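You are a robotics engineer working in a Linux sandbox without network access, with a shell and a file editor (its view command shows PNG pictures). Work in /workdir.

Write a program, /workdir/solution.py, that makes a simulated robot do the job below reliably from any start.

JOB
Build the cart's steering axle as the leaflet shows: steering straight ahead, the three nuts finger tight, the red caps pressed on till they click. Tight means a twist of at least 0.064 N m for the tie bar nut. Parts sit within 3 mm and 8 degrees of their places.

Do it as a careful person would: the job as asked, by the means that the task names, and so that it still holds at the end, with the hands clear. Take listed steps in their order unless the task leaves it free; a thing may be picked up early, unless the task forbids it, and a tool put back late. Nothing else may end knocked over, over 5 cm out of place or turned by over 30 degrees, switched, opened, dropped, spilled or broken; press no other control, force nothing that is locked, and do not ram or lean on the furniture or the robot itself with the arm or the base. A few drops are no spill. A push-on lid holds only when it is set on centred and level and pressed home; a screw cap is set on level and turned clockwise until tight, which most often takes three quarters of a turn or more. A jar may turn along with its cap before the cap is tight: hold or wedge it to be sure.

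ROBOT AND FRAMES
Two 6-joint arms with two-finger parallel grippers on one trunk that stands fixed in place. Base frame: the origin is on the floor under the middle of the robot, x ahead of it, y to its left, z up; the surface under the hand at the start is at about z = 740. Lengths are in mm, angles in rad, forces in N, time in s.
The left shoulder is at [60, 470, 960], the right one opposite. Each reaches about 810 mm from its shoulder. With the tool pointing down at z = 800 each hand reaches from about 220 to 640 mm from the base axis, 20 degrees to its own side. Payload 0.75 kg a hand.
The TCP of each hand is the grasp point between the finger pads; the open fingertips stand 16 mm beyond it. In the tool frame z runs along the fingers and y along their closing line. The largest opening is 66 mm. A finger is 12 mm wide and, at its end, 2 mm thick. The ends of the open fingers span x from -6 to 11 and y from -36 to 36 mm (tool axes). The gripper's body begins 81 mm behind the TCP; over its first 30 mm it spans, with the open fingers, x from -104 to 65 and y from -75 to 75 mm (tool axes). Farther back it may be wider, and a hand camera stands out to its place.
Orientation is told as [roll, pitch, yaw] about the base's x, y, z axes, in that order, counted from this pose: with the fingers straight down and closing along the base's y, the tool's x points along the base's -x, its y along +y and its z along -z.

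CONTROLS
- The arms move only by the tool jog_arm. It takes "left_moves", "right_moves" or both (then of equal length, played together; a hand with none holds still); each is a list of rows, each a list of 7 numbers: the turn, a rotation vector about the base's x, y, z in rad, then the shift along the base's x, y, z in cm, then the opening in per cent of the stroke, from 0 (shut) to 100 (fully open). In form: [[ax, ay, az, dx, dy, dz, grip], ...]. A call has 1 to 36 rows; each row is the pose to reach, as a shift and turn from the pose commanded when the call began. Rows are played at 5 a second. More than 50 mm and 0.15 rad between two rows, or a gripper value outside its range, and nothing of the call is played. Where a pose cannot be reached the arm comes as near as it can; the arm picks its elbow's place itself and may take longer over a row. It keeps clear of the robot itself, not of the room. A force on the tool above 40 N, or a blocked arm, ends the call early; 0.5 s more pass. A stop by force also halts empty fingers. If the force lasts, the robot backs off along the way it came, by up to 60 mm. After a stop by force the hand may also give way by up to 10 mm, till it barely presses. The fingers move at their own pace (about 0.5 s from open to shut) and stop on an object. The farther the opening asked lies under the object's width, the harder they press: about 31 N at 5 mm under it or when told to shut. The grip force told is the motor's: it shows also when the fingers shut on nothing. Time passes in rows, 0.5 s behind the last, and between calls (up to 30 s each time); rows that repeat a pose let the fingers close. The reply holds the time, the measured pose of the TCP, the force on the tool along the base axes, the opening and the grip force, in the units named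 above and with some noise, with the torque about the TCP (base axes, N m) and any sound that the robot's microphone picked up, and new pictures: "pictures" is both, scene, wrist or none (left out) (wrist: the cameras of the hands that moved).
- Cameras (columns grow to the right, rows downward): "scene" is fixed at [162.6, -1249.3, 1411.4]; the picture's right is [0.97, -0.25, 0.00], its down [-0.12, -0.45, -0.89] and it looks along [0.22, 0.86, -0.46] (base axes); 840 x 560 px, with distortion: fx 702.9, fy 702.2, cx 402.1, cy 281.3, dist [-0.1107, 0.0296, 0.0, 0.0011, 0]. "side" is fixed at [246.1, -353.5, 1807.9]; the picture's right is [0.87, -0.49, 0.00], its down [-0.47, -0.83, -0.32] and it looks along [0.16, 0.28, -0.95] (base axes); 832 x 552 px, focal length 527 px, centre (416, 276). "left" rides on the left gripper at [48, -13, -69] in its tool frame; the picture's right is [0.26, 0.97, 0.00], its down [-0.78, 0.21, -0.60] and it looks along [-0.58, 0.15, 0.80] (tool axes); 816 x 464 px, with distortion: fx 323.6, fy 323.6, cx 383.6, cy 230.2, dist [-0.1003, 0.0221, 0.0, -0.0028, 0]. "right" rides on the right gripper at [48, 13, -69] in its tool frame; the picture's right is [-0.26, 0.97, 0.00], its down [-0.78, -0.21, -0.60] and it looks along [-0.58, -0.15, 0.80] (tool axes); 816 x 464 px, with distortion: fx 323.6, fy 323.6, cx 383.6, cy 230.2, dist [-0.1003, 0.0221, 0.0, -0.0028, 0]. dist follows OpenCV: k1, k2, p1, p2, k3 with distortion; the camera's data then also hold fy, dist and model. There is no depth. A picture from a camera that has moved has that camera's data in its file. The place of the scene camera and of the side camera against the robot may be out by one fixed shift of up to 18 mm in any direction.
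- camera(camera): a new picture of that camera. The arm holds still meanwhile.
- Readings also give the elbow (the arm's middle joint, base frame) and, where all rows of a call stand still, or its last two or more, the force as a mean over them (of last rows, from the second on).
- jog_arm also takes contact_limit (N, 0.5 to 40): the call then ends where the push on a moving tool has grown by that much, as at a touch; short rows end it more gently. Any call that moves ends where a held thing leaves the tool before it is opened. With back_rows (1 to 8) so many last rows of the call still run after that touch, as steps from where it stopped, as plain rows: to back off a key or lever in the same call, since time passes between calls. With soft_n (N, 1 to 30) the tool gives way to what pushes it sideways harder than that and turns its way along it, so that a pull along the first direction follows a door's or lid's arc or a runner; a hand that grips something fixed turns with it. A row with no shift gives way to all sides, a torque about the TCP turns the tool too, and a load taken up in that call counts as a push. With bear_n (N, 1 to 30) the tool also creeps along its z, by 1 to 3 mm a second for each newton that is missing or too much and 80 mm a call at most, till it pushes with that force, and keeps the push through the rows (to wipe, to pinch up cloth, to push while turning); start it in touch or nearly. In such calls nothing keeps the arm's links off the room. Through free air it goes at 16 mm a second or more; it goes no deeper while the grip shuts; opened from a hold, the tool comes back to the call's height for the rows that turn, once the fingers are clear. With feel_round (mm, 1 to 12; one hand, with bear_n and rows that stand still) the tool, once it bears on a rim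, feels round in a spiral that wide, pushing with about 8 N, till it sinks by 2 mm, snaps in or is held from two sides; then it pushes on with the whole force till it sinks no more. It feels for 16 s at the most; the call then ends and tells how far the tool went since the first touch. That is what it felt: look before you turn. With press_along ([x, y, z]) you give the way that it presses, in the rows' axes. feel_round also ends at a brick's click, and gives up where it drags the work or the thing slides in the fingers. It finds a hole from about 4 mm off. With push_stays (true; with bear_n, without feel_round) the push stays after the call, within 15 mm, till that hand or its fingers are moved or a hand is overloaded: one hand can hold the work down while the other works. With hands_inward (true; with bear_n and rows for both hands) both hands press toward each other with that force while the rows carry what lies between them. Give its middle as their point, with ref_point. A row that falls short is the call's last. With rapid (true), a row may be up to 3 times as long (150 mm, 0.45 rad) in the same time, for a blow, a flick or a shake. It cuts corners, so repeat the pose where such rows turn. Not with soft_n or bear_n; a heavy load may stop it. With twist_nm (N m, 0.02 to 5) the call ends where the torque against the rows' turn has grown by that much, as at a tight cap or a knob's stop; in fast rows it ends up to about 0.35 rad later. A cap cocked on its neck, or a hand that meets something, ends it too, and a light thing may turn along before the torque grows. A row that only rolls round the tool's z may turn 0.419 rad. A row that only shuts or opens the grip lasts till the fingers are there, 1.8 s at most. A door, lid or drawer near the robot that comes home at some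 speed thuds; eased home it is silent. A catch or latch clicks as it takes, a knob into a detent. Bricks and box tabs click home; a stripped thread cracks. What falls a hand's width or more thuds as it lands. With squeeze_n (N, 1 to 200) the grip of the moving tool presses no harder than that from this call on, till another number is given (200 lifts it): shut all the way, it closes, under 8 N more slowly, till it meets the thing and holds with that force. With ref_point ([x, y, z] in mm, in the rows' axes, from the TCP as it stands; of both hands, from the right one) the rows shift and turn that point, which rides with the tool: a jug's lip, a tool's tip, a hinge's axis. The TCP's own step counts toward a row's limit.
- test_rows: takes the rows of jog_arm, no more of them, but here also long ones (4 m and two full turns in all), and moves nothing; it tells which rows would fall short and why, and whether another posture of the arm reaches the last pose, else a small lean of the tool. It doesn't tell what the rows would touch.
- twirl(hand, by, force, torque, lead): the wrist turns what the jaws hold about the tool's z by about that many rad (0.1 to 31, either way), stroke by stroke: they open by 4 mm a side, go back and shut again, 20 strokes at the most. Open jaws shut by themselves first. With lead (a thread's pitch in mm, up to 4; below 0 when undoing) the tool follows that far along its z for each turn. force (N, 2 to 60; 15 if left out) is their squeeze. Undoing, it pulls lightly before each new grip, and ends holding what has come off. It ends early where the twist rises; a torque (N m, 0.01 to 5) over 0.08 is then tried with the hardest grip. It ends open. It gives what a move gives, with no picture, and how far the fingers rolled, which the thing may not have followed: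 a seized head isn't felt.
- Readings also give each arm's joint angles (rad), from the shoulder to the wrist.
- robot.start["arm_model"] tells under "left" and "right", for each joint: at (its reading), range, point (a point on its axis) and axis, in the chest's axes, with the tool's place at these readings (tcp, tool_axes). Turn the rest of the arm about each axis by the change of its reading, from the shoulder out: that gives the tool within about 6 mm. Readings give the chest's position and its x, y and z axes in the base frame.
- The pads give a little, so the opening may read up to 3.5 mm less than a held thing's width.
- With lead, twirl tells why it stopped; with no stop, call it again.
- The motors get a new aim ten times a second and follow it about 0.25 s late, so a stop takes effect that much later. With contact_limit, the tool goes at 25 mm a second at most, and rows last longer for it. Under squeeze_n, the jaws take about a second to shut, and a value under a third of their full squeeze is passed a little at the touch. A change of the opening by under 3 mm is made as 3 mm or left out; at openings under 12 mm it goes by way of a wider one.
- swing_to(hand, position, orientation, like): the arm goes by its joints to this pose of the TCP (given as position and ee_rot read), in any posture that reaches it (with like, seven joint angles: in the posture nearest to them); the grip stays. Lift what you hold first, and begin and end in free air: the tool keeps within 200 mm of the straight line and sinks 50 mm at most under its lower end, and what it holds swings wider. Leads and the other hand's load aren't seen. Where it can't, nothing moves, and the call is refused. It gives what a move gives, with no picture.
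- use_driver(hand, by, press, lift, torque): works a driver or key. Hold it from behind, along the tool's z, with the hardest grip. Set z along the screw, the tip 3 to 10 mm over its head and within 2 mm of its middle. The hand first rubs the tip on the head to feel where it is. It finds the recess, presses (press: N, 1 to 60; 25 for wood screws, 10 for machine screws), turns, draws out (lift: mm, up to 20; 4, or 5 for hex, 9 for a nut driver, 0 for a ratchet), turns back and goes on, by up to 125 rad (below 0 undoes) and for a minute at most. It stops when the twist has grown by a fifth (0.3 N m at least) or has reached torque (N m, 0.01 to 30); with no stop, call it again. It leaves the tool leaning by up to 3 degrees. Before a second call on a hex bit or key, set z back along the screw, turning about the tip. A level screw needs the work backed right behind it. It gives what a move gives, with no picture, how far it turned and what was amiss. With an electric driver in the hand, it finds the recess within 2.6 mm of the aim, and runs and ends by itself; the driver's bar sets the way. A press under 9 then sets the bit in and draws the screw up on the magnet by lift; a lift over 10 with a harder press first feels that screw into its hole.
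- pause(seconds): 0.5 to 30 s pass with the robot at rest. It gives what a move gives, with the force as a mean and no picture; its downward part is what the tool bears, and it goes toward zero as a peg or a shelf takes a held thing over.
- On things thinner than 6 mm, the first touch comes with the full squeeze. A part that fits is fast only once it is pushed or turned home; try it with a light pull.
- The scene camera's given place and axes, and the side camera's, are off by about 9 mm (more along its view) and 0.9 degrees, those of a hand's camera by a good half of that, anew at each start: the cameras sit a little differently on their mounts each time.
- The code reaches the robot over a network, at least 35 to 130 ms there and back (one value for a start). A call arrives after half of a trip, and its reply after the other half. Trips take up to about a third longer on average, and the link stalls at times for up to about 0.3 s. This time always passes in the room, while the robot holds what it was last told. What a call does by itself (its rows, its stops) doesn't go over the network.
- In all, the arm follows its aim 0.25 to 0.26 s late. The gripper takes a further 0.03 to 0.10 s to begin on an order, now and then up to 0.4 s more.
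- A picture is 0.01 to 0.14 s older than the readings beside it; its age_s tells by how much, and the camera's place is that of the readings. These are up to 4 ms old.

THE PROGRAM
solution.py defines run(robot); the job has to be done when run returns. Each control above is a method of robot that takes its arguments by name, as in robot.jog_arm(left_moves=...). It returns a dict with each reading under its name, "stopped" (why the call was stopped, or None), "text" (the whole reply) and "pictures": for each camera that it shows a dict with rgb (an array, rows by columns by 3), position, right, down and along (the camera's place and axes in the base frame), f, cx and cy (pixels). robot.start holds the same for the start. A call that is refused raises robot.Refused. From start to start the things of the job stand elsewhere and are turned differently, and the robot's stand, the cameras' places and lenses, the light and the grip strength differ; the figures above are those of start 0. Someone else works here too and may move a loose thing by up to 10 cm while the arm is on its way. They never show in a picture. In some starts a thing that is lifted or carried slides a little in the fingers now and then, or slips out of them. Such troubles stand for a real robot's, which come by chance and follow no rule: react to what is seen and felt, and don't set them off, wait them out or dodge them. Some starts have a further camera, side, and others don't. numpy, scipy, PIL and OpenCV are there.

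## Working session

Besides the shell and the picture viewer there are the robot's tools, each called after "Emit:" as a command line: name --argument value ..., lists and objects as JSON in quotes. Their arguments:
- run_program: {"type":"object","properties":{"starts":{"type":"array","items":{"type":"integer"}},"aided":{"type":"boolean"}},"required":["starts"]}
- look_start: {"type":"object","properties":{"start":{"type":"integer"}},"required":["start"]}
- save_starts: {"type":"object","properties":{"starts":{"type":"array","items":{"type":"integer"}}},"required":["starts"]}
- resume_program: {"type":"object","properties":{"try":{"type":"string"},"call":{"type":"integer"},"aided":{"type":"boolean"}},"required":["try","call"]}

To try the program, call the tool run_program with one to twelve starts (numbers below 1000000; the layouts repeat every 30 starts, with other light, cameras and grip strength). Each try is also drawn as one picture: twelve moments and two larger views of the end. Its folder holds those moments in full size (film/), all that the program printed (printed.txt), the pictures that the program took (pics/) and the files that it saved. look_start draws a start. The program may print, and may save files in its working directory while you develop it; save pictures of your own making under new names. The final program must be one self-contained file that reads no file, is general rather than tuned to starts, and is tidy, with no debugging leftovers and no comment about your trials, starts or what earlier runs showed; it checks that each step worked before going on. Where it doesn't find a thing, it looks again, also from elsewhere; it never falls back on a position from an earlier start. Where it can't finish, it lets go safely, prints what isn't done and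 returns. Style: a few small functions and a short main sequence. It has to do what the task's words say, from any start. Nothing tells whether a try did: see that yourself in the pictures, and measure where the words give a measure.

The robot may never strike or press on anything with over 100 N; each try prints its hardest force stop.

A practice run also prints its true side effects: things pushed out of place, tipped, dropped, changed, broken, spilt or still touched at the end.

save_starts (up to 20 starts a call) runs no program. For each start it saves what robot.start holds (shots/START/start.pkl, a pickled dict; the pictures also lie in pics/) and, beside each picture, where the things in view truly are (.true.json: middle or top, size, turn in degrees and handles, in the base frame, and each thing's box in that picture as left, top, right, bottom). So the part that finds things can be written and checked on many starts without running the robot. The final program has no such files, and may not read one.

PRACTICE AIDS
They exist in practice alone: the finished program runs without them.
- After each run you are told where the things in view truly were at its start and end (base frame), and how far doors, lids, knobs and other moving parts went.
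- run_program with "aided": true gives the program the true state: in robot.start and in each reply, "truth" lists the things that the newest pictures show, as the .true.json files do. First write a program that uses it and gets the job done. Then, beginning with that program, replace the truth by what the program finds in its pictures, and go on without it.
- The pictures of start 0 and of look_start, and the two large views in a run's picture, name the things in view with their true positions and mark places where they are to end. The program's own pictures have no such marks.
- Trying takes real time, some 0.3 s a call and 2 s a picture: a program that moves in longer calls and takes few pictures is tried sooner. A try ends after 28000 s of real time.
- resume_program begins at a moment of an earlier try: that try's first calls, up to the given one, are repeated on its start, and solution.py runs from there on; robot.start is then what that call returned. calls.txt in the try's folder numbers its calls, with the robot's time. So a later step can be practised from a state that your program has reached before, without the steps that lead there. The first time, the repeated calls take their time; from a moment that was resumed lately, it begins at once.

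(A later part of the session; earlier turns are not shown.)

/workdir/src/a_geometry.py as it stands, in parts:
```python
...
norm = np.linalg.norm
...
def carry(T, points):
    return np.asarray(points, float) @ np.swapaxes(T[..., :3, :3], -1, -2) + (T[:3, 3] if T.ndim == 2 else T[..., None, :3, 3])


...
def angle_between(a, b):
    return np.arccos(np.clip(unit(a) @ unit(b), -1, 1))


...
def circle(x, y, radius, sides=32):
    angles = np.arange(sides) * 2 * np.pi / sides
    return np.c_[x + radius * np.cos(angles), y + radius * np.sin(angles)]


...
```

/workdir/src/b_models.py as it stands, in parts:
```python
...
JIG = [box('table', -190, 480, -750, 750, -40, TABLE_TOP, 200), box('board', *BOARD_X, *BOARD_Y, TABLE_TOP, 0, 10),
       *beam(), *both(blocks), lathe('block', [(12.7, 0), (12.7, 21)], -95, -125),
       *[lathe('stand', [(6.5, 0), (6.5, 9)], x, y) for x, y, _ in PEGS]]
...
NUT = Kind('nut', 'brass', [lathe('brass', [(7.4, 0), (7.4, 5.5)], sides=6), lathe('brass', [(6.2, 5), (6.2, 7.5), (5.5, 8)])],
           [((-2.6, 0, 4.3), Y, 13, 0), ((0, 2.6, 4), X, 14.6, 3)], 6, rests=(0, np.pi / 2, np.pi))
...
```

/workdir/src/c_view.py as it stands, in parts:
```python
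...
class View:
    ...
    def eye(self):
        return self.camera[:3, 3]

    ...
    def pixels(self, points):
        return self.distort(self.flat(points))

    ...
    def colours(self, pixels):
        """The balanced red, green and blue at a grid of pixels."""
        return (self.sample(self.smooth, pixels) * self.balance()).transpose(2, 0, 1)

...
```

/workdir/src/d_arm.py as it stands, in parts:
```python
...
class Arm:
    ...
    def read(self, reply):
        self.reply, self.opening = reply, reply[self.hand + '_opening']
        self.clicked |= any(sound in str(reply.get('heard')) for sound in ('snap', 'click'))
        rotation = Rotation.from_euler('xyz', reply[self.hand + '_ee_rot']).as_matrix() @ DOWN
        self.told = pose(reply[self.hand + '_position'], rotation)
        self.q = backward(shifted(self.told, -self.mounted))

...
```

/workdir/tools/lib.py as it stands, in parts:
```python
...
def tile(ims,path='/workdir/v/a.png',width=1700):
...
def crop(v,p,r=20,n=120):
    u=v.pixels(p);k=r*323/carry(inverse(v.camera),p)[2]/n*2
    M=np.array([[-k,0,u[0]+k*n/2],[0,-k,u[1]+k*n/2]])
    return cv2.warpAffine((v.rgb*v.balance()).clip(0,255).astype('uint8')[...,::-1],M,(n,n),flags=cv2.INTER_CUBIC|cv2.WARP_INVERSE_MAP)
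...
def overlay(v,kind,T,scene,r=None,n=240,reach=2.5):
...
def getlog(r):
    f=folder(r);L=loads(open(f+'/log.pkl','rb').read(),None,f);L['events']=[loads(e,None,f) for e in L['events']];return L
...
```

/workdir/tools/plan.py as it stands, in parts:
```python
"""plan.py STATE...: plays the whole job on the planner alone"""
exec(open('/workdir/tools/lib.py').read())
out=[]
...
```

View /workdir/runs/026_start1/film.png

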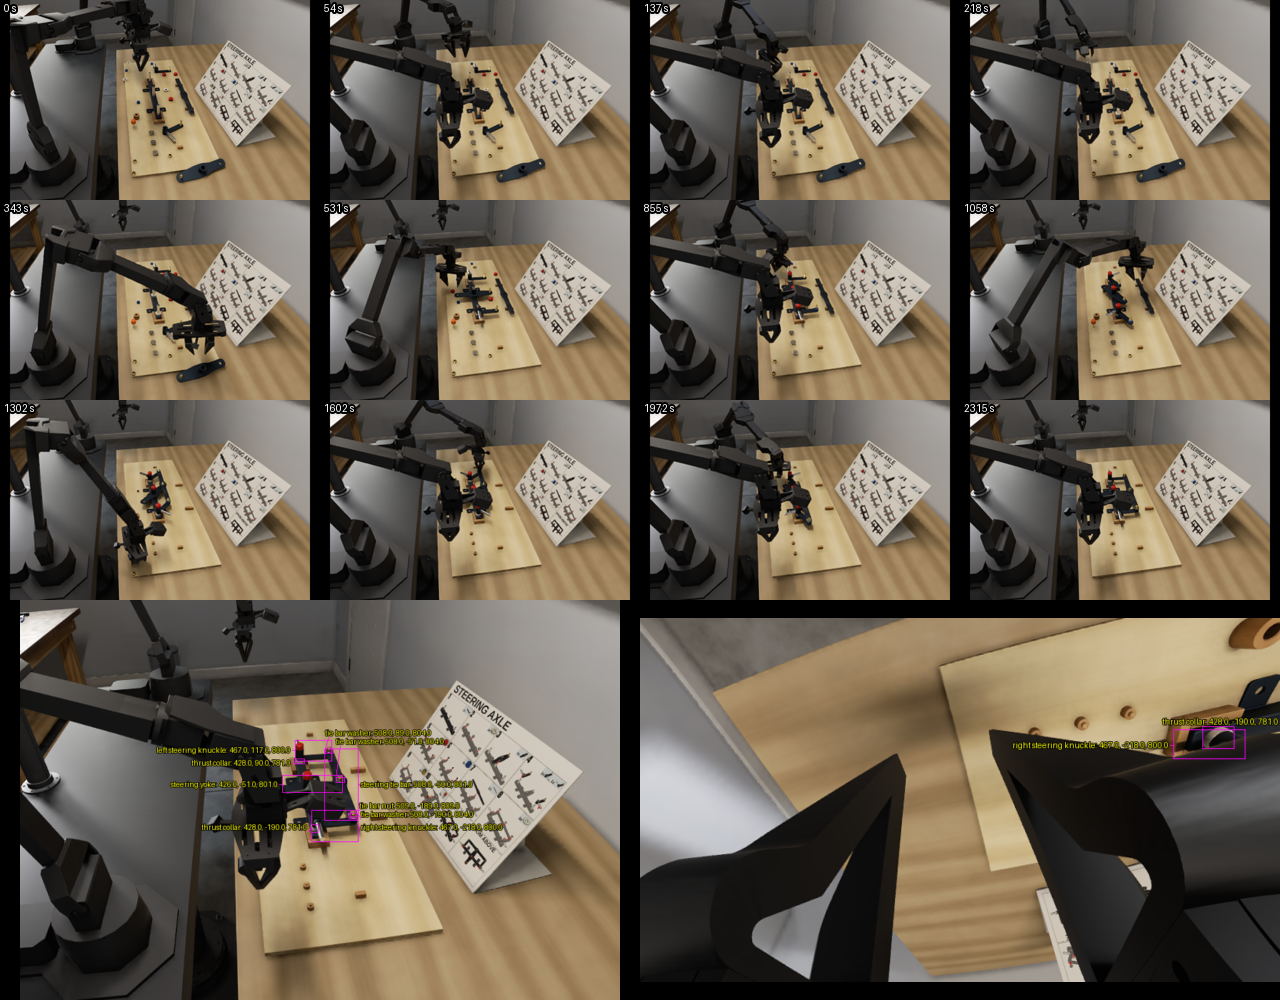

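```bash
cd /workdir; sort -k2 -n /tmp/mem.txt | tail -2; awk 'NR%12==0' /tmp/mem.txt | head -14
cp -r src bak/src_026; for s in 1 3 4 5 7 9 13 16 22 26; do echo "== $s"; grep -E "Trying|CALL|KEY [^h]|thud" runs/026_start$s/printed.txt | grep -v "twist" | cut -c1-200 | head -14; done
```

```text
21:20:30 2814 10.57
21:21:31 2840 10.41
21:21:00 2764 10.41
21:27:01 2504 1.20
21:33:02 2493 1.64
21:39:02 2547 1.23
21:45:03 2463 0.47
21:51:03 2512 0.93
21:57:04 2018 0.64
22:03:04 2027 0.89
22:09:04 2035 0.45
22:15:05 1342 0.29
22:21:05 1079 0.04
22:27:05 361 0.06
== 1
Trying again, as the fingers have missed the thrust collar.
[414 830s] CALL jog_arm stopped in row 4 (left hand): the held thing left the tool; the commanded pose is now the measured one []
Trying again, as the left arm was stopped on its way.
Trying again, as the nut has not come to its seat.
[792 1612s] CALL jog_arm stopped in row 3 (left hand): the torque grew by the amount asked; the commanded pose is now the measured one []
[799 1620s] CALL jog_arm stopped in row 3 (left hand): the torque grew by the amount asked; the commanded pose is now the measured one []
Trying again, as no hand can take the nut.
[925 1911s] CALL jog_arm stopped in row 28 (right hand): the torque grew by the amount asked; the commanded pose is now the measured one []
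[933 1924s] CALL jog_arm stopped in row 3 (right hand): the torque grew by the amount asked; the commanded pose is now the measured one []
[1033 2150s] CALL jog_arm stopped in row 33 (right hand): the torque grew by the amount asked; the commanded pose is now the measured one []
[1041 2162s] CALL jog_arm stopped in row 3 (right hand): the torque grew by the amount asked; the commanded pose is now the measured one []
== 3
Trying again, as the thrust collar does not go on its pin.
Trying again, as the thrust collar does not go on its pin.
Trying again, as the thrust collar does not go on its pin.
Trying again, as the thrust collar sticks on its pin.
Trying again, as the red cap is not where it was seen.
== 4
Trying again, as the thrust collar does not go on its pin.
Trying again, as the red cap has not come to its seat.
[745 1484s] CALL jog_arm stopped in row 33 (left hand): the torque grew by the amount asked; the commanded pose is now the measured one []
[753 1497s] CALL jog_arm stopped in row 3 (left hand): the torque grew by the amount asked; the commanded pose is now the measured one []
[782 1563s] CALL jog_arm stopped in row 1 (right hand): the force on the tool passed its limit at 45 N (the readings are from after the stop); the commanded pose is now the measured one []
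Trying again, as the fingers have missed the nut.
[797 1599s] CALL jog_arm stopped in row 1 (right hand): the force on the tool passed its limit at 51 N (the readings are from after the stop); the commanded pose is now the measured one []
Trying again, as the fingers have missed the nut.
[906 1836s] CALL jog_arm stopped in row 28 (right hand): the torque grew by the amount asked; the commanded pose is now the measured one []
[914 1849s] CALL jog_arm stopped in row 4 (right hand): the torque grew by the amount asked; the commanded pose is now the measured one []
Trying again, as no hand can take the nut.
Trying again, as no hand can take the nut.
Trying again, as no hand can take the nut.
[939 1951s] CALL jog_arm stopped in row 2 (right hand): the force on the tool passed its limit at 40 N (the readings are from after the stop); the commanded pose is now the measured one []
== 5
Trying again, as the fingers have missed the thrust collar.
[623 1296s] CALL jog_arm stopped in row 33 (left hand): the torque grew by the amount asked; the commanded pose is now the measured one []
[631 1308s] CALL jog_arm stopped in row 3 (left hand): the torque grew by the amount asked; the commanded pose is now the measured one []
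[728 1514s] CALL jog_arm stopped in row 23 (right hand): the torque grew by the amount asked; the commanded pose is now the measured one []
[739 1528s] CALL jog_arm stopped in row 3 (right hand): the torque grew by the amount asked; the commanded pose is now the measured one []
Trying again, as the nut lay under the steering.
[779 1642s] CALL jog_arm stopped in row 1 (left hand): the force on the tool passed its limit at 62 N (the readings are from after the stop); the commanded pose is now the measured one []
Trying again, as the fingers have missed the nut.
[872 1833s] CALL jog_arm stopped in row 21 (right hand): the torque grew by the amount asked; the commanded pose is now the measured one []
[880 1844s] CALL jog_arm stopped in row 3 (right hand): the torque grew by the amount asked; the commanded pose is now the measured one []
== 7
Trying again, as the fingers have missed the red cap.
Trying again, as the washer has turned between the fingers.
[801 1587s] CALL jog_arm stopped in row 28 (left hand): the torque grew by the amount asked; the commanded pose is now the measured one []
[809 1599s] CALL jog_arm stopped in row 3 (left hand): the torque grew by the amount asked; the commanded pose is now the measured one []
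[905 1782s] CALL jog_arm stopped in row 5 (right hand): the torque grew by the amount asked; the commanded pose is now the measured one []
[913 1792s] CALL jog_arm stopped in row 3 (right hand): the torque grew by the amount asked; the commanded pose is now the measured one []
[1000 1980s] CALL jog_arm stopped in row 26 (right hand): the torque grew by the amount asked; the commanded pose is now the measured one []
[1007 1990s] CALL jog_arm stopped in row 4 (right hand): the torque grew by the amount asked; the commanded pose is now the measured one []
== 9
Trying again, as the washer is not between the fingers.
Trying again, as the washer is not where it was seen.
Trying again, as the washer is not where it was seen.
Trying again, as the fingers have missed the washer.
Trying again, as the washer is not where it was seen.
Trying again, as the washer is not where it was seen.
Trying again, as the washer is not where it was seen.
Trying again, as the washer is not where it was seen.
== 13
[254 587s] CALL jog_arm stopped in row 2 (right hand): the force on the tool passed its limit at 49 N (the readings are from after the stop); the commanded pose is now the measured one []
Trying again, as the fingers have missed the red cap.
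[597 1229s] CALL jog_arm stopped in row 6 (left hand): the held thing left the tool; the commanded pose is now the measured one []
Trying again, as the left arm was stopped on its way.
Trying again, as the washer is not where it was seen.
Trying again, as the fingers have missed the washer.
[787 1653s] CALL jog_arm stopped in row 26 (left hand): the torque grew by the amount asked; the commanded pose is now the measured one []
[794 1664s] CALL jog_arm stopped in row 3 (left hand): the torque grew by the amount asked; the commanded pose is now the measured one []
[897 1873s] CALL jog_arm stopped in row 22 (right hand): the torque grew by the amount asked; the commanded pose is now the measured one []
[906 1885s] CALL jog_arm stopped in row 3 (right hand): the torque grew by the amount asked; the commanded pose is now the measured one []
[995 2073s] CALL jog_arm stopped in row 30 (right hand): the torque grew by the amount asked; the commanded pose is now the measured one []
[1003 2085s] CALL jog_arm stopped in row 3 (right hand): the torque grew by the amount asked; the commanded pose is now the measured one []
== 16
[83 244s] CALL jog_arm stopped in row 1 (left hand): the force on the tool passed its limit at 62 N (the readings are from after the stop); the commanded pose is now the measured one []
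Trying again, as the fingers have missed the thrust collar.
Trying again, as the tie bar sticks on its pin.
[487 985s] CALL jog_arm stopped in row 7 (left hand): the arm was blocked (hand on something outside); the commanded pose is now the measured one []
[489 988s] CALL jog_arm stopped in row 7 (left hand): the arm was blocked (hand on something outside); the commanded pose is now the measured one []
[494 996s] CALL jog_arm stopped in row 5 (left hand): the arm was blocked (hand on something outside); the commanded pose is now the measured one []
Trying again, as the left arm was stopped on its way.
[496 999s] CALL jog_arm stopped in row 6 (left hand): the arm was blocked; the commanded pose is now the measured one []
Trying again, as the left arm was stopped on its way.
== 22
Trying again, as the washer has turned between the fingers.
[638 1288s] CALL jog_arm stopped in row 26 (left hand): the torque grew by the amount asked; the commanded pose is now the measured one []
[648 1302s] CALL jog_arm stopped in row 3 (left hand): the torque grew by the amount asked; the commanded pose is now the measured one []
[757 1519s] CALL jog_arm stopped in row 30 (right hand): the torque grew by the amount asked; the commanded pose is now the measured one []
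[765 1531s] CALL jog_arm stopped in row 3 (right hand): the torque grew by the amount asked; the commanded pose is now the measured one []
[851 1709s] CALL jog_arm stopped in row 28 (right hand): the torque grew by the amount asked; the commanded pose is now the measured one []
[859 1721s] CALL jog_arm stopped in row 3 (right hand): the torque grew by the amount asked; the commanded pose is now the measured one []
== 26
Trying again, as the yoke is not where it was seen.
[684 1393s] CALL jog_arm stopped in row 32 (left hand): the torque grew by the amount asked; the commanded pose is now the measured one []
[691 1406s] CALL jog_arm stopped in row 6 (left hand): the torque grew by the amount asked; the commanded pose is now the measured one []
[783 1580s] CALL jog_arm stopped in row 23 (right hand): the torque grew by the amount asked; the commanded pose is now the measured one []
[793 1594s] CALL jog_arm stopped in row 3 (right hand): the torque grew by the amount asked; the commanded pose is now the measured one []
[861 1733s] CALL jog_arm stopped in row 22 (right hand): the torque grew by the amount asked; the commanded pose is now the measured one []
[868 1743s] CALL jog_arm stopped in row 3 (right hand): the torque grew by the amount asked; the commanded pose is now the measured one []
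```

```bash
cd /workdir; p(){ echo "=== $1"; awk -v a=$2 -v b=$3 '{n=substr($1,2)+0; if ($1 ~ /^\[/) cur=n; if (cur>=a && cur<=b) print}' runs/026_start$1/printed.txt | cut -c1-190; }; p 16 72 95; p 5 742 800; p 13 244 268; p 4 772 815; p 4 920 965
```

```text
=== 16
[73 220s] track beam 0.61 [-0.2   0.17  0.06] 0.0
[73 220s] seat thrust collar 0.05 0.57 [-0.06  0.13  0.48]
[74 224s] track beam 0.58 [ 0.08 -0.18 -0.25] 0.0
[74 224s] seat thrust collar 0.51 0.48 [-0.13 -0.09 -0.12]
[74 224s] MARK thrust collar
[76 234s] examine thrust collar 0.92 [-139.64  179.86   -1.05] moved [ 1.54 -0.49 -1.55] tilt 60
[76 234s] plan left 6.2 False [-99.43 239.67  -0.06] tilt 23
[79 239s] at grasp [ 0.81 -0.77  2.83 -0.52 -0.24 -0.21]
[83 244s] CALL jog_arm stopped in row 1 (left hand): the force on the tool passed its limit at 62 N (the readings are from after the stop); the commanded pose is now the measured one []
[84 245s] gripped [ 0.75  2.82  2.46  0.47 -1.03  0.94] 31.7 of 24.6
Trying again, as the fingers have missed the thrust collar.
[87 250s] MARK thrust collar
[90 259s] identify thrust collar [-138.  184.] [-140.  186.   -1.] 0.86 59
[93 269s] examine thrust collar 0.81 [-139.09  185.95    1.24] moved [ 0.92 -0.33  2.07] tilt 58
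[93 269s] plan left 6.2 True [ -0.  140.   24.7] tilt 28
=== 5
[742 1533s] track yoke 0.55 [ 0.3  -0.78 -0.12] -41.3
[742 1533s] MARK nut
[742 1533s] uncover nut [-71.43  37.75   3.97] yoke -1.1
[743 1536s] track yoke 0.58 [ 0.41 -0.64  0.32] -41.2
[748 1548s] at grasp [ 0.79  0.55  1.49 -0.11 -0.03  0.09]
[749 1550s] gripped [ 0.57  0.36  1.07 -0.2   0.05  0.2 ] 32.3 of 32.0
[750 1551s] track yoke 0.46 [ 0.48 -0.49  0.63] -58.2
[750 1551s] steer -58.4 [3.7, -4.5, -0.1] 32.3
[751 1552s] track yoke 0.44 [ 0.68 -0.06  0.41] -62.6
[751 1552s] steer -63.2 [1.6, -2.8, -7.1] 32.3
[757 1583s] examine nut 0.85 [-70.79  38.43   3.73] moved [ 0.63  0.67 -0.25] tilt 0
[757 1583s] plan left 0.8 True [-72. 240.  -0.] tilt 0
[762 1594s] at grasp [0.23 0.71 1.04 0.23 0.08 0.25]
[763 1596s] gripped [ 0.73  0.37  1.07  0.22 -0.15  0.3 ] 11.9 of 13.0
[764 1597s] in hand 0.59 11.9 [-1.21 -0.7   0.84] [0.08 0.04 0.15]
[767 1604s] set down [-0.18  0.72 -0.79  0.2   0.18  0.05]
[770 1608s] examine nut 0.84 [-72.02 241.14   4.  ] moved [-0.38  1.94  0.85] tilt 180
Trying again, as the nut lay under the steering.
[770 1608s] MARK nut
[772 1634s] examine nut 0.76 [-71.73 241.16   3.92] moved [ 0.29  0.02 -0.07] tilt 180
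[772 1634s] plan left 275.0 False [-100.      4.53    8.6 ] tilt 30
[775 1639s] at grasp [-0.25 -0.03  3.12 -0.06  0.03 -0.1 ]
[779 1642s] CALL jog_arm stopped in row 1 (left hand): the force on the tool passed its limit at 62 N (the readings are from after the stop); the commanded pose is now the measured one []
[780 1643s] gripped [ 0.4  -1.78  3.1  -0.3  -0.17 -0.09] 24.1 of 13.0
Trying again, as the fingers have missed the nut.
[783 1648s] MARK nut
[785 1655s] identify nut [-78. 238.] [-71. 238.   4.] 0.43 0
[787 1665s] examine nut 0.72 [-71.46 237.84   3.92] moved [-0.13  0.12 -0.02] tilt 0
[787 1665s] plan left 3.9 False [-71.73 -40.47   0.38] tilt 7
[790 1670s] at grasp [ 1.   -0.65  0.7  -0.18  0.13  0.01]
[791 1671s] gripped [ 2.05 -0.34  0.86  0.05 -0.27  0.09] 12.2 of 13.0
[792 1673s] in hand 0.69 12.2 [-1.45  0.21  0.38] [-0.04  0.17 -0.07]
[795 1678s] set down [ 0.84  1.53 -0.41  0.14 -0.37  0.35]
[798 1682s] examine nut 0.87 [-71.48 -37.37   3.99] moved [-0.4   0.75 -0.49] tilt 0
[798 1682s] MARK nut
=== 13
[244 565s] track beam 0.63 [-0.07  0.36  0.35] 0.0
[244 565s] seat red cap 0.89 0.99 [0.03 0.13 1.63]
[246 573s] track beam 0.63 [0.31 0.37 0.27] 0.0
[251 580s] bear 14 [ -9.79  16.08 -13.85   2.09  -1.22   1.56] [0.1, 1.9, 4.9] False
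[252 583s] bear 22 [-16.29  30.93 -53.81   3.7   -2.05   2.28] [-5.2, 1.4, 17.5] False
[253 586s] bear 29 [-15.9   31.33 -54.1    3.77  -2.21   2.27] [-13.4, -8.0, 28.8] False
[254 587s] CALL jog_arm stopped in row 2 (right hand): the force on the tool passed its limit at 49 N (the readings are from after the stop); the commanded pose is now the measured one []
[257 590s] track beam 0.59 [0.07 0.3  0.26] 0.0
[260 596s] KEY heard snap
[260 596s] bear 29 [ 0.97  2.69  1.58  0.61 -0.74  0.11] [-13.5, -11.9, 29.8] True
[262 598s] MARK red cap
[262 598s] uncover red cap [-15.99 196.15   6.69] left knuckle 0.2200000000000002
[264 607s] track left knuckle 0.53 [ 0.42  0.37 -0.23] 0.6
=== 4
[773 1535s] MARK nut
[775 1553s] examine nut 0.86 [-152.84 -274.68   -7.95] moved [ 0.93  0.55 -0.07] tilt 180
[775 1553s] plan right 25.3 False [-100.   -322.68    8.85] tilt 22
[778 1559s] at grasp [ 0.78  0.48  2.17 -0.02 -0.13 -0.02]
[782 1563s] CALL jog_arm stopped in row 1 (right hand): the force on the tool passed its limit at 45 N (the readings are from after the stop); the commanded pose is now the measured one []
[783 1564s] gripped [ 1.17  0.98  2.07 -0.45 -0.2   0.06] 21.9 of 13.0
Trying again, as the fingers have missed the nut.
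[786 1568s] MARK nut
[788 1573s] identify nut [-150. -272.] [-152. -273.   -8.] 0.74 180
[790 1588s] examine nut 0.84 [-151.74 -273.41   -8.05] moved [-0.08  0.07 -0.05] tilt 180
[790 1588s] plan right 25.8 False [-100.   -322.68    8.85] tilt 23
[793 1595s] at grasp [ 1.08  0.09  2.06 -0.06  0.1   0.11]
[797 1599s] CALL jog_arm stopped in row 1 (right hand): the force on the tool passed its limit at 51 N (the readings are from after the stop); the commanded pose is now the measured one []
[798 1600s] gripped [ 1.38  1.    2.26 -0.46 -0.12 -0.08] 23.7 of 13.0
Trying again, as the fingers have missed the nut.
[801 1604s] MARK nut
[803 1612s] identify nut [-150. -272.] [-152. -272.   -5.] 0.04 90
[803 1612s] identify nut [-138. -212.] [-135. -187.   36.] 0.0 0
[805 1620s] identify nut [-150. -272.] [-151. -272.   -8.] 0.8 180
[807 1635s] examine nut 0.62 [-154.55 -342.38   -4.65] moved [ 0.47 -0.77  3.13] tilt 90
[807 1635s] plan right 17.0 False [-100.48 -198.22   -0.67] tilt 23
[811 1642s] at grasp [ 0.12 -0.3   1.39  0.03 -0.08  0.31]
[813 1645s] gripped [ 0.93 -1.2  -1.12  0.44 -0.09  0.08] 12.3 of 13.0
[814 1647s] in hand 0.34 12.3 [-0.99  0.29 -0.02] [-0.11 -0.27  0.19]
=== 4
[921 1874s] examine nut 0.78 [-151.49 -271.95   -7.92] moved [ 0.46 -1.96 -3.15] tilt 180
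[923 1885s] examine nut 0.86 [-151.3  -271.91   -8.  ] moved [ 0.19  0.04 -0.08] tilt 180
Trying again, as no hand can take the nut.
[923 1885s] MARK nut
[925 1901s] examine nut 0.83 [-151.65 -272.06   -7.76] moved [-0.35 -0.15  0.24] tilt 180
[928 1913s] examine nut 0.9 [-151.54 -272.24   -8.1 ] moved [ 0.12 -0.17 -0.34] tilt 180
Trying again, as no hand can take the nut.
[928 1913s] MARK nut
[930 1929s] examine nut 0.88 [-151.61 -272.2    -7.82] moved [-0.08  0.03  0.27] tilt 180
[933 1941s] examine nut 0.92 [-151.76 -272.19   -7.93] moved [-0.14  0.01 -0.1 ] tilt 180
[933 1941s] plan right 27.2 False [-100.   -322.68    8.85] tilt 23
[936 1947s] at grasp [-0.49  0.2   2.04  0.15  0.23 -0.32]
[939 1951s] CALL jog_arm stopped in row 2 (right hand): the force on the tool passed its limit at 40 N (the readings are from after the stop); the commanded pose is now the measured one []
[941 1953s] gripped [ 0.1   0.4   2.04 -0.34 -0.14 -0.23] 12.3 of 13.0
[942 1955s] in hand 0.49 12.3 [0.1  0.73 0.54] [-0.02 -0.13  0.12]
[946 1964s] set down [ 0.55 -0.49  1.05  0.33  0.1  -0.27]
[949 1969s] examine nut 0.57 [ -95.87 -310.52    6.47] moved [ 2.85  6.49 -1.93] tilt 90
[949 1969s] MARK nut
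[952 1980s] examine nut 0.7 [ -97.52 -310.25    6.54] moved [-1.65  0.27  0.07] tilt 90
[952 1980s] plan right 13.0 False [ -71.44 -320.97   -0.54] tilt 45
[956 1988s] at grasp [ 1.18  0.58  0.04  0.04 -0.14 -0.15]
[957 1990s] gripped [ 1.28  0.68 -0.26  0.04 -0.14 -0.15] 12.3 of 14.6
[958 1991s] in hand 0.23 12.3 [0.05 0.   0.11] [ 0.01 -0.05 -0.02]
[962 2001s] set down [ 1.83 -1.04  2.28  0.36 -0.41 -0.43]
[965 2005s] examine nut 0.92 [ -68.34 -315.77    4.03] moved [ 0.85  4.19 -4.1 ] tilt 0
[965 2005s] MARK nut
```

```bash
cd /workdir; cat > /tmp/n2.py <<'E'
exec(open('/workdir/tools/lib.py').read())
D=[]
for s in (1,4,5,7,13,22,26):
  for e in getlog(f'026_start{s}')['events']:
    if e[1]=='examine' and e[2] is NUT:
        _,tag,kind,T,views,parts,i=e
        D.append((s,e[0],T,views,parts,i))
ims=[]
for s,n,T,views,parts,i in D:
    for v in views:
        im=crop(v,carry(T,NUT.middle),12,120);cv2.putText(im,f'{s} {n} t{np.degrees(angle_between(T[:3,2],Z)):.0f}',(2,12),0,.4,(0,0,255));ims.append(im)
print(len(ims));tile(ims[:140])
E
python3 /tmp/n2.py
```

```text
154
```

View /workdir/v/a.png

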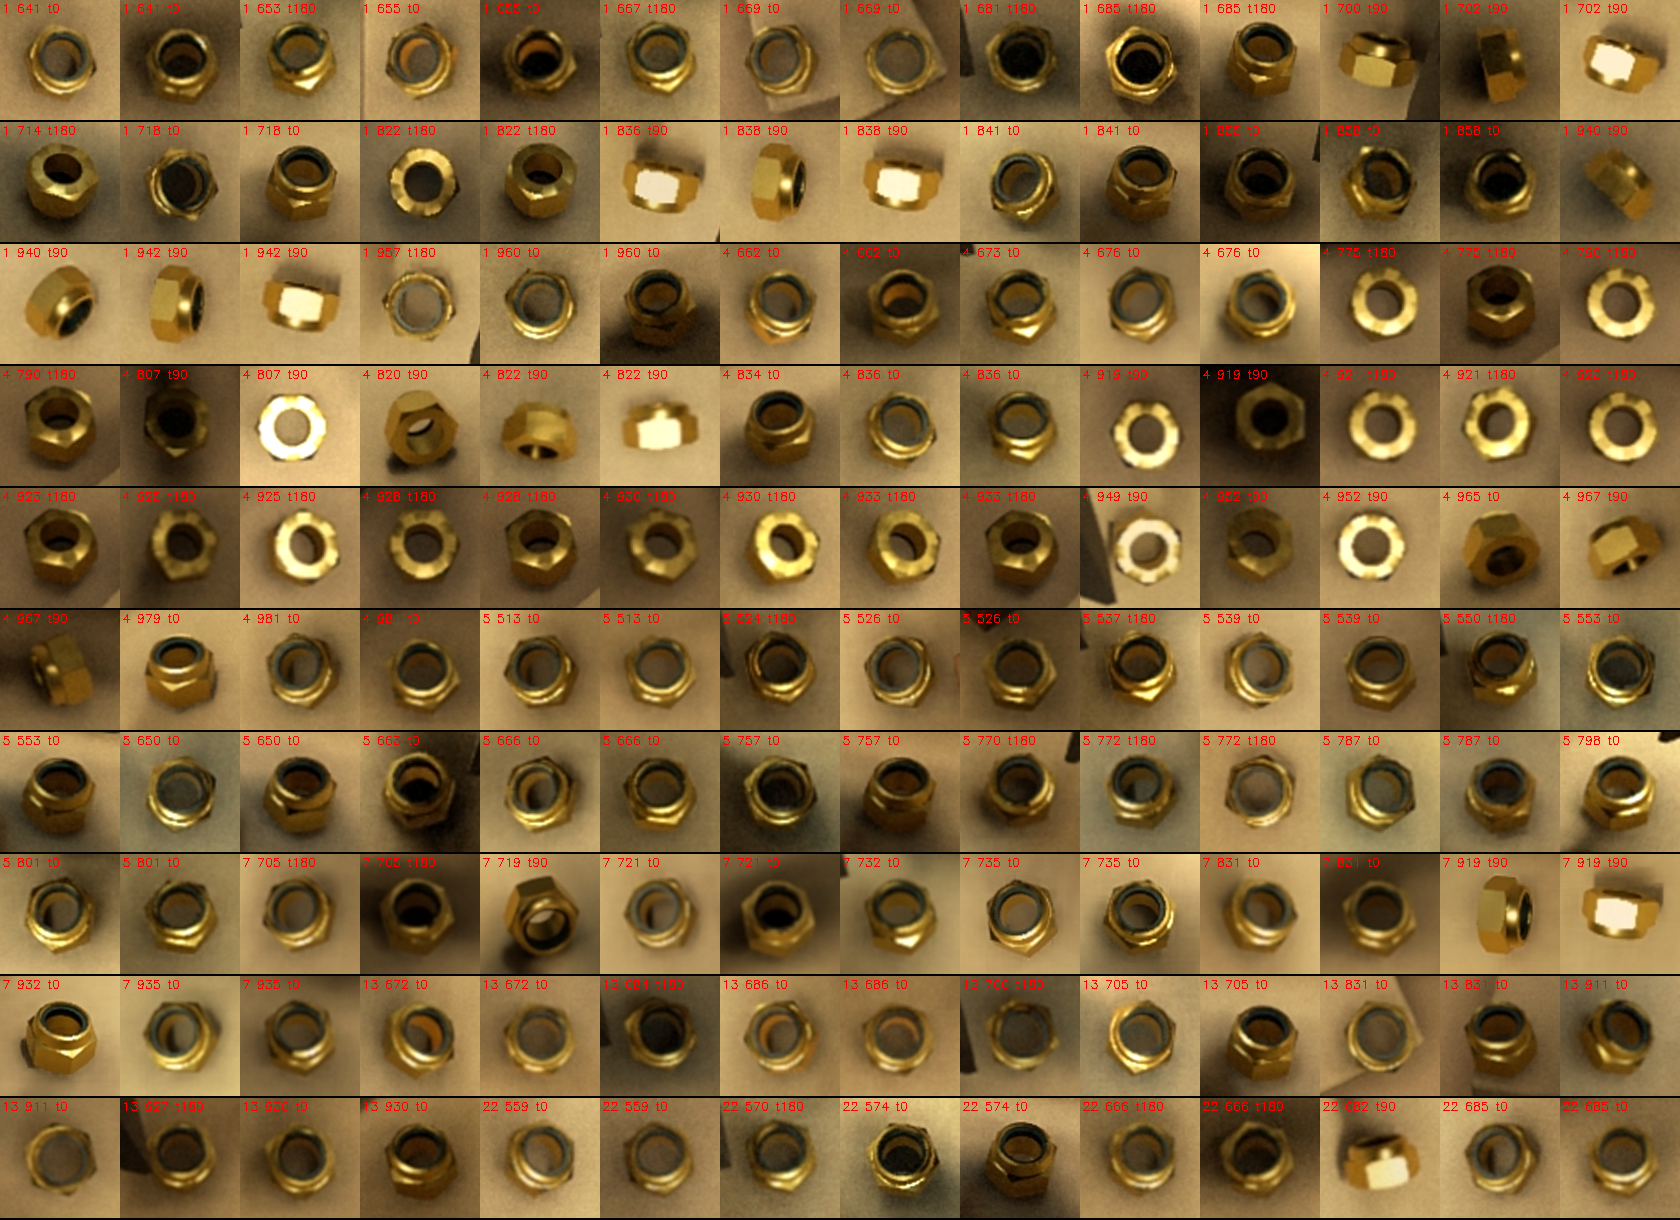

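```bash
cd /workdir; cat > /tmp/n3.py <<'E'
exec(open('/tmp/n2.py').read().split('ims=[]')[0])
ims=[]
for s,n,T,views,parts,i in D:
    if (s,n) in ((1,641),(1,718),(1,822),(4,676),(4,775),(4,933),(5,553),(7,735),(13,705),(1,838),(1,942),(7,919),(22,574)):
      for v in views:
        if (s,n)==(1,822): pass
        im=overlay(v,NUT,T,[(JIG,np.eye(4))],r=10,n=280);ims.append(im)
        cv2.putText(im,f'{s} {n}',(2,12),0,.4,(0,0,255))
        if angle_between(v.eye-T[:3,3],Z)<.3 and abs(T[2,2])>.9:
            c=carry(T,NUT.middle)+4*Z
            P=np.array([np.c_[circle(0,0,r),np.zeros(32)] for r in np.arange(3,7.6,.3)])+c
            ch=v.colours(v.pixels(P))
            print(s,n,T[2,2].round(),'dist',norm(v.eye-c).round());print('  r  ',np.median(ch[0],1).round().astype(int));print('  b/g',(100*np.median(ch[2]/ch[1],1)).round().astype(int));print('  g/r',(100*np.median(ch[1]/ch[0],1)).round().astype(int))
tile(ims)
E
python3 /tmp/n3.py
```

```text
1 641 1.0 dist 118.0
  r   [ 81  72  64  64  72  83 102 121 134 143 151 153 152 155 156 148]
  b/g [41 47 57 62 62 55 49 45 44 43 44 48 53 56 58 59]
  g/r [74 78 81 87 89 85 82 80 79 78 79 79 80 80 80 80]
1 718 1.0 dist 128.0
  r   [ 28  35  37  33  35  46  67  84  98 109 120 129 129 124 119 118]
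  b/g [49 52 53 51 48 45 43 41 39 38 41 44 48 52 59 61]
  g/r [73 76 83 87 88 85 82 79 76 76 76 78 79 80 81 81]
1 822 -1.0 dist 117.0
  r   [ 51  59  92 140 174 183 178 172 161 160 149 126 108  96  94  95]
  b/g [45 40 46 46 46 45 43 43 44 45 45 46 45 50 57 64]
  g/r [75 78 80 81 81 81 80 81 81 82 80 80 80 80 81 82]
4 775 -1.0 dist 122.0
  r   [ 84  94 112 141 169 195 219 227 224 209 190 163 125 105 100 100]
  b/g [52 45 43 44 46 47 47 48 48 47 46 45 47 48 51 54]
  g/r [75 75 78 79 82 83 84 85 85 84 83 82 78 77 76 77]
5 553 1.0 dist 126.0
  r   [ 53  49  38  40  47  58  81 109 130 138 135 135 132 127 121 112]
  b/g [52 52 52 53 51 47 41 38 38 39 42 47 54 58 60 63]
  g/r [79 82 87 90 90 85 81 80 79 78 80 82 84 84 85 85]
13 705 1.0 dist 120.0
  r   [ 86  82  77  76  78  91 114 138 156 168 173 181 183 179 180 178]
  b/g [54 55 57 63 61 56 51 44 40 41 46 52 56 59 62 65]
  g/r [79 81 84 88 90 85 82 78 76 77 78 80 81 82 82 83]
```

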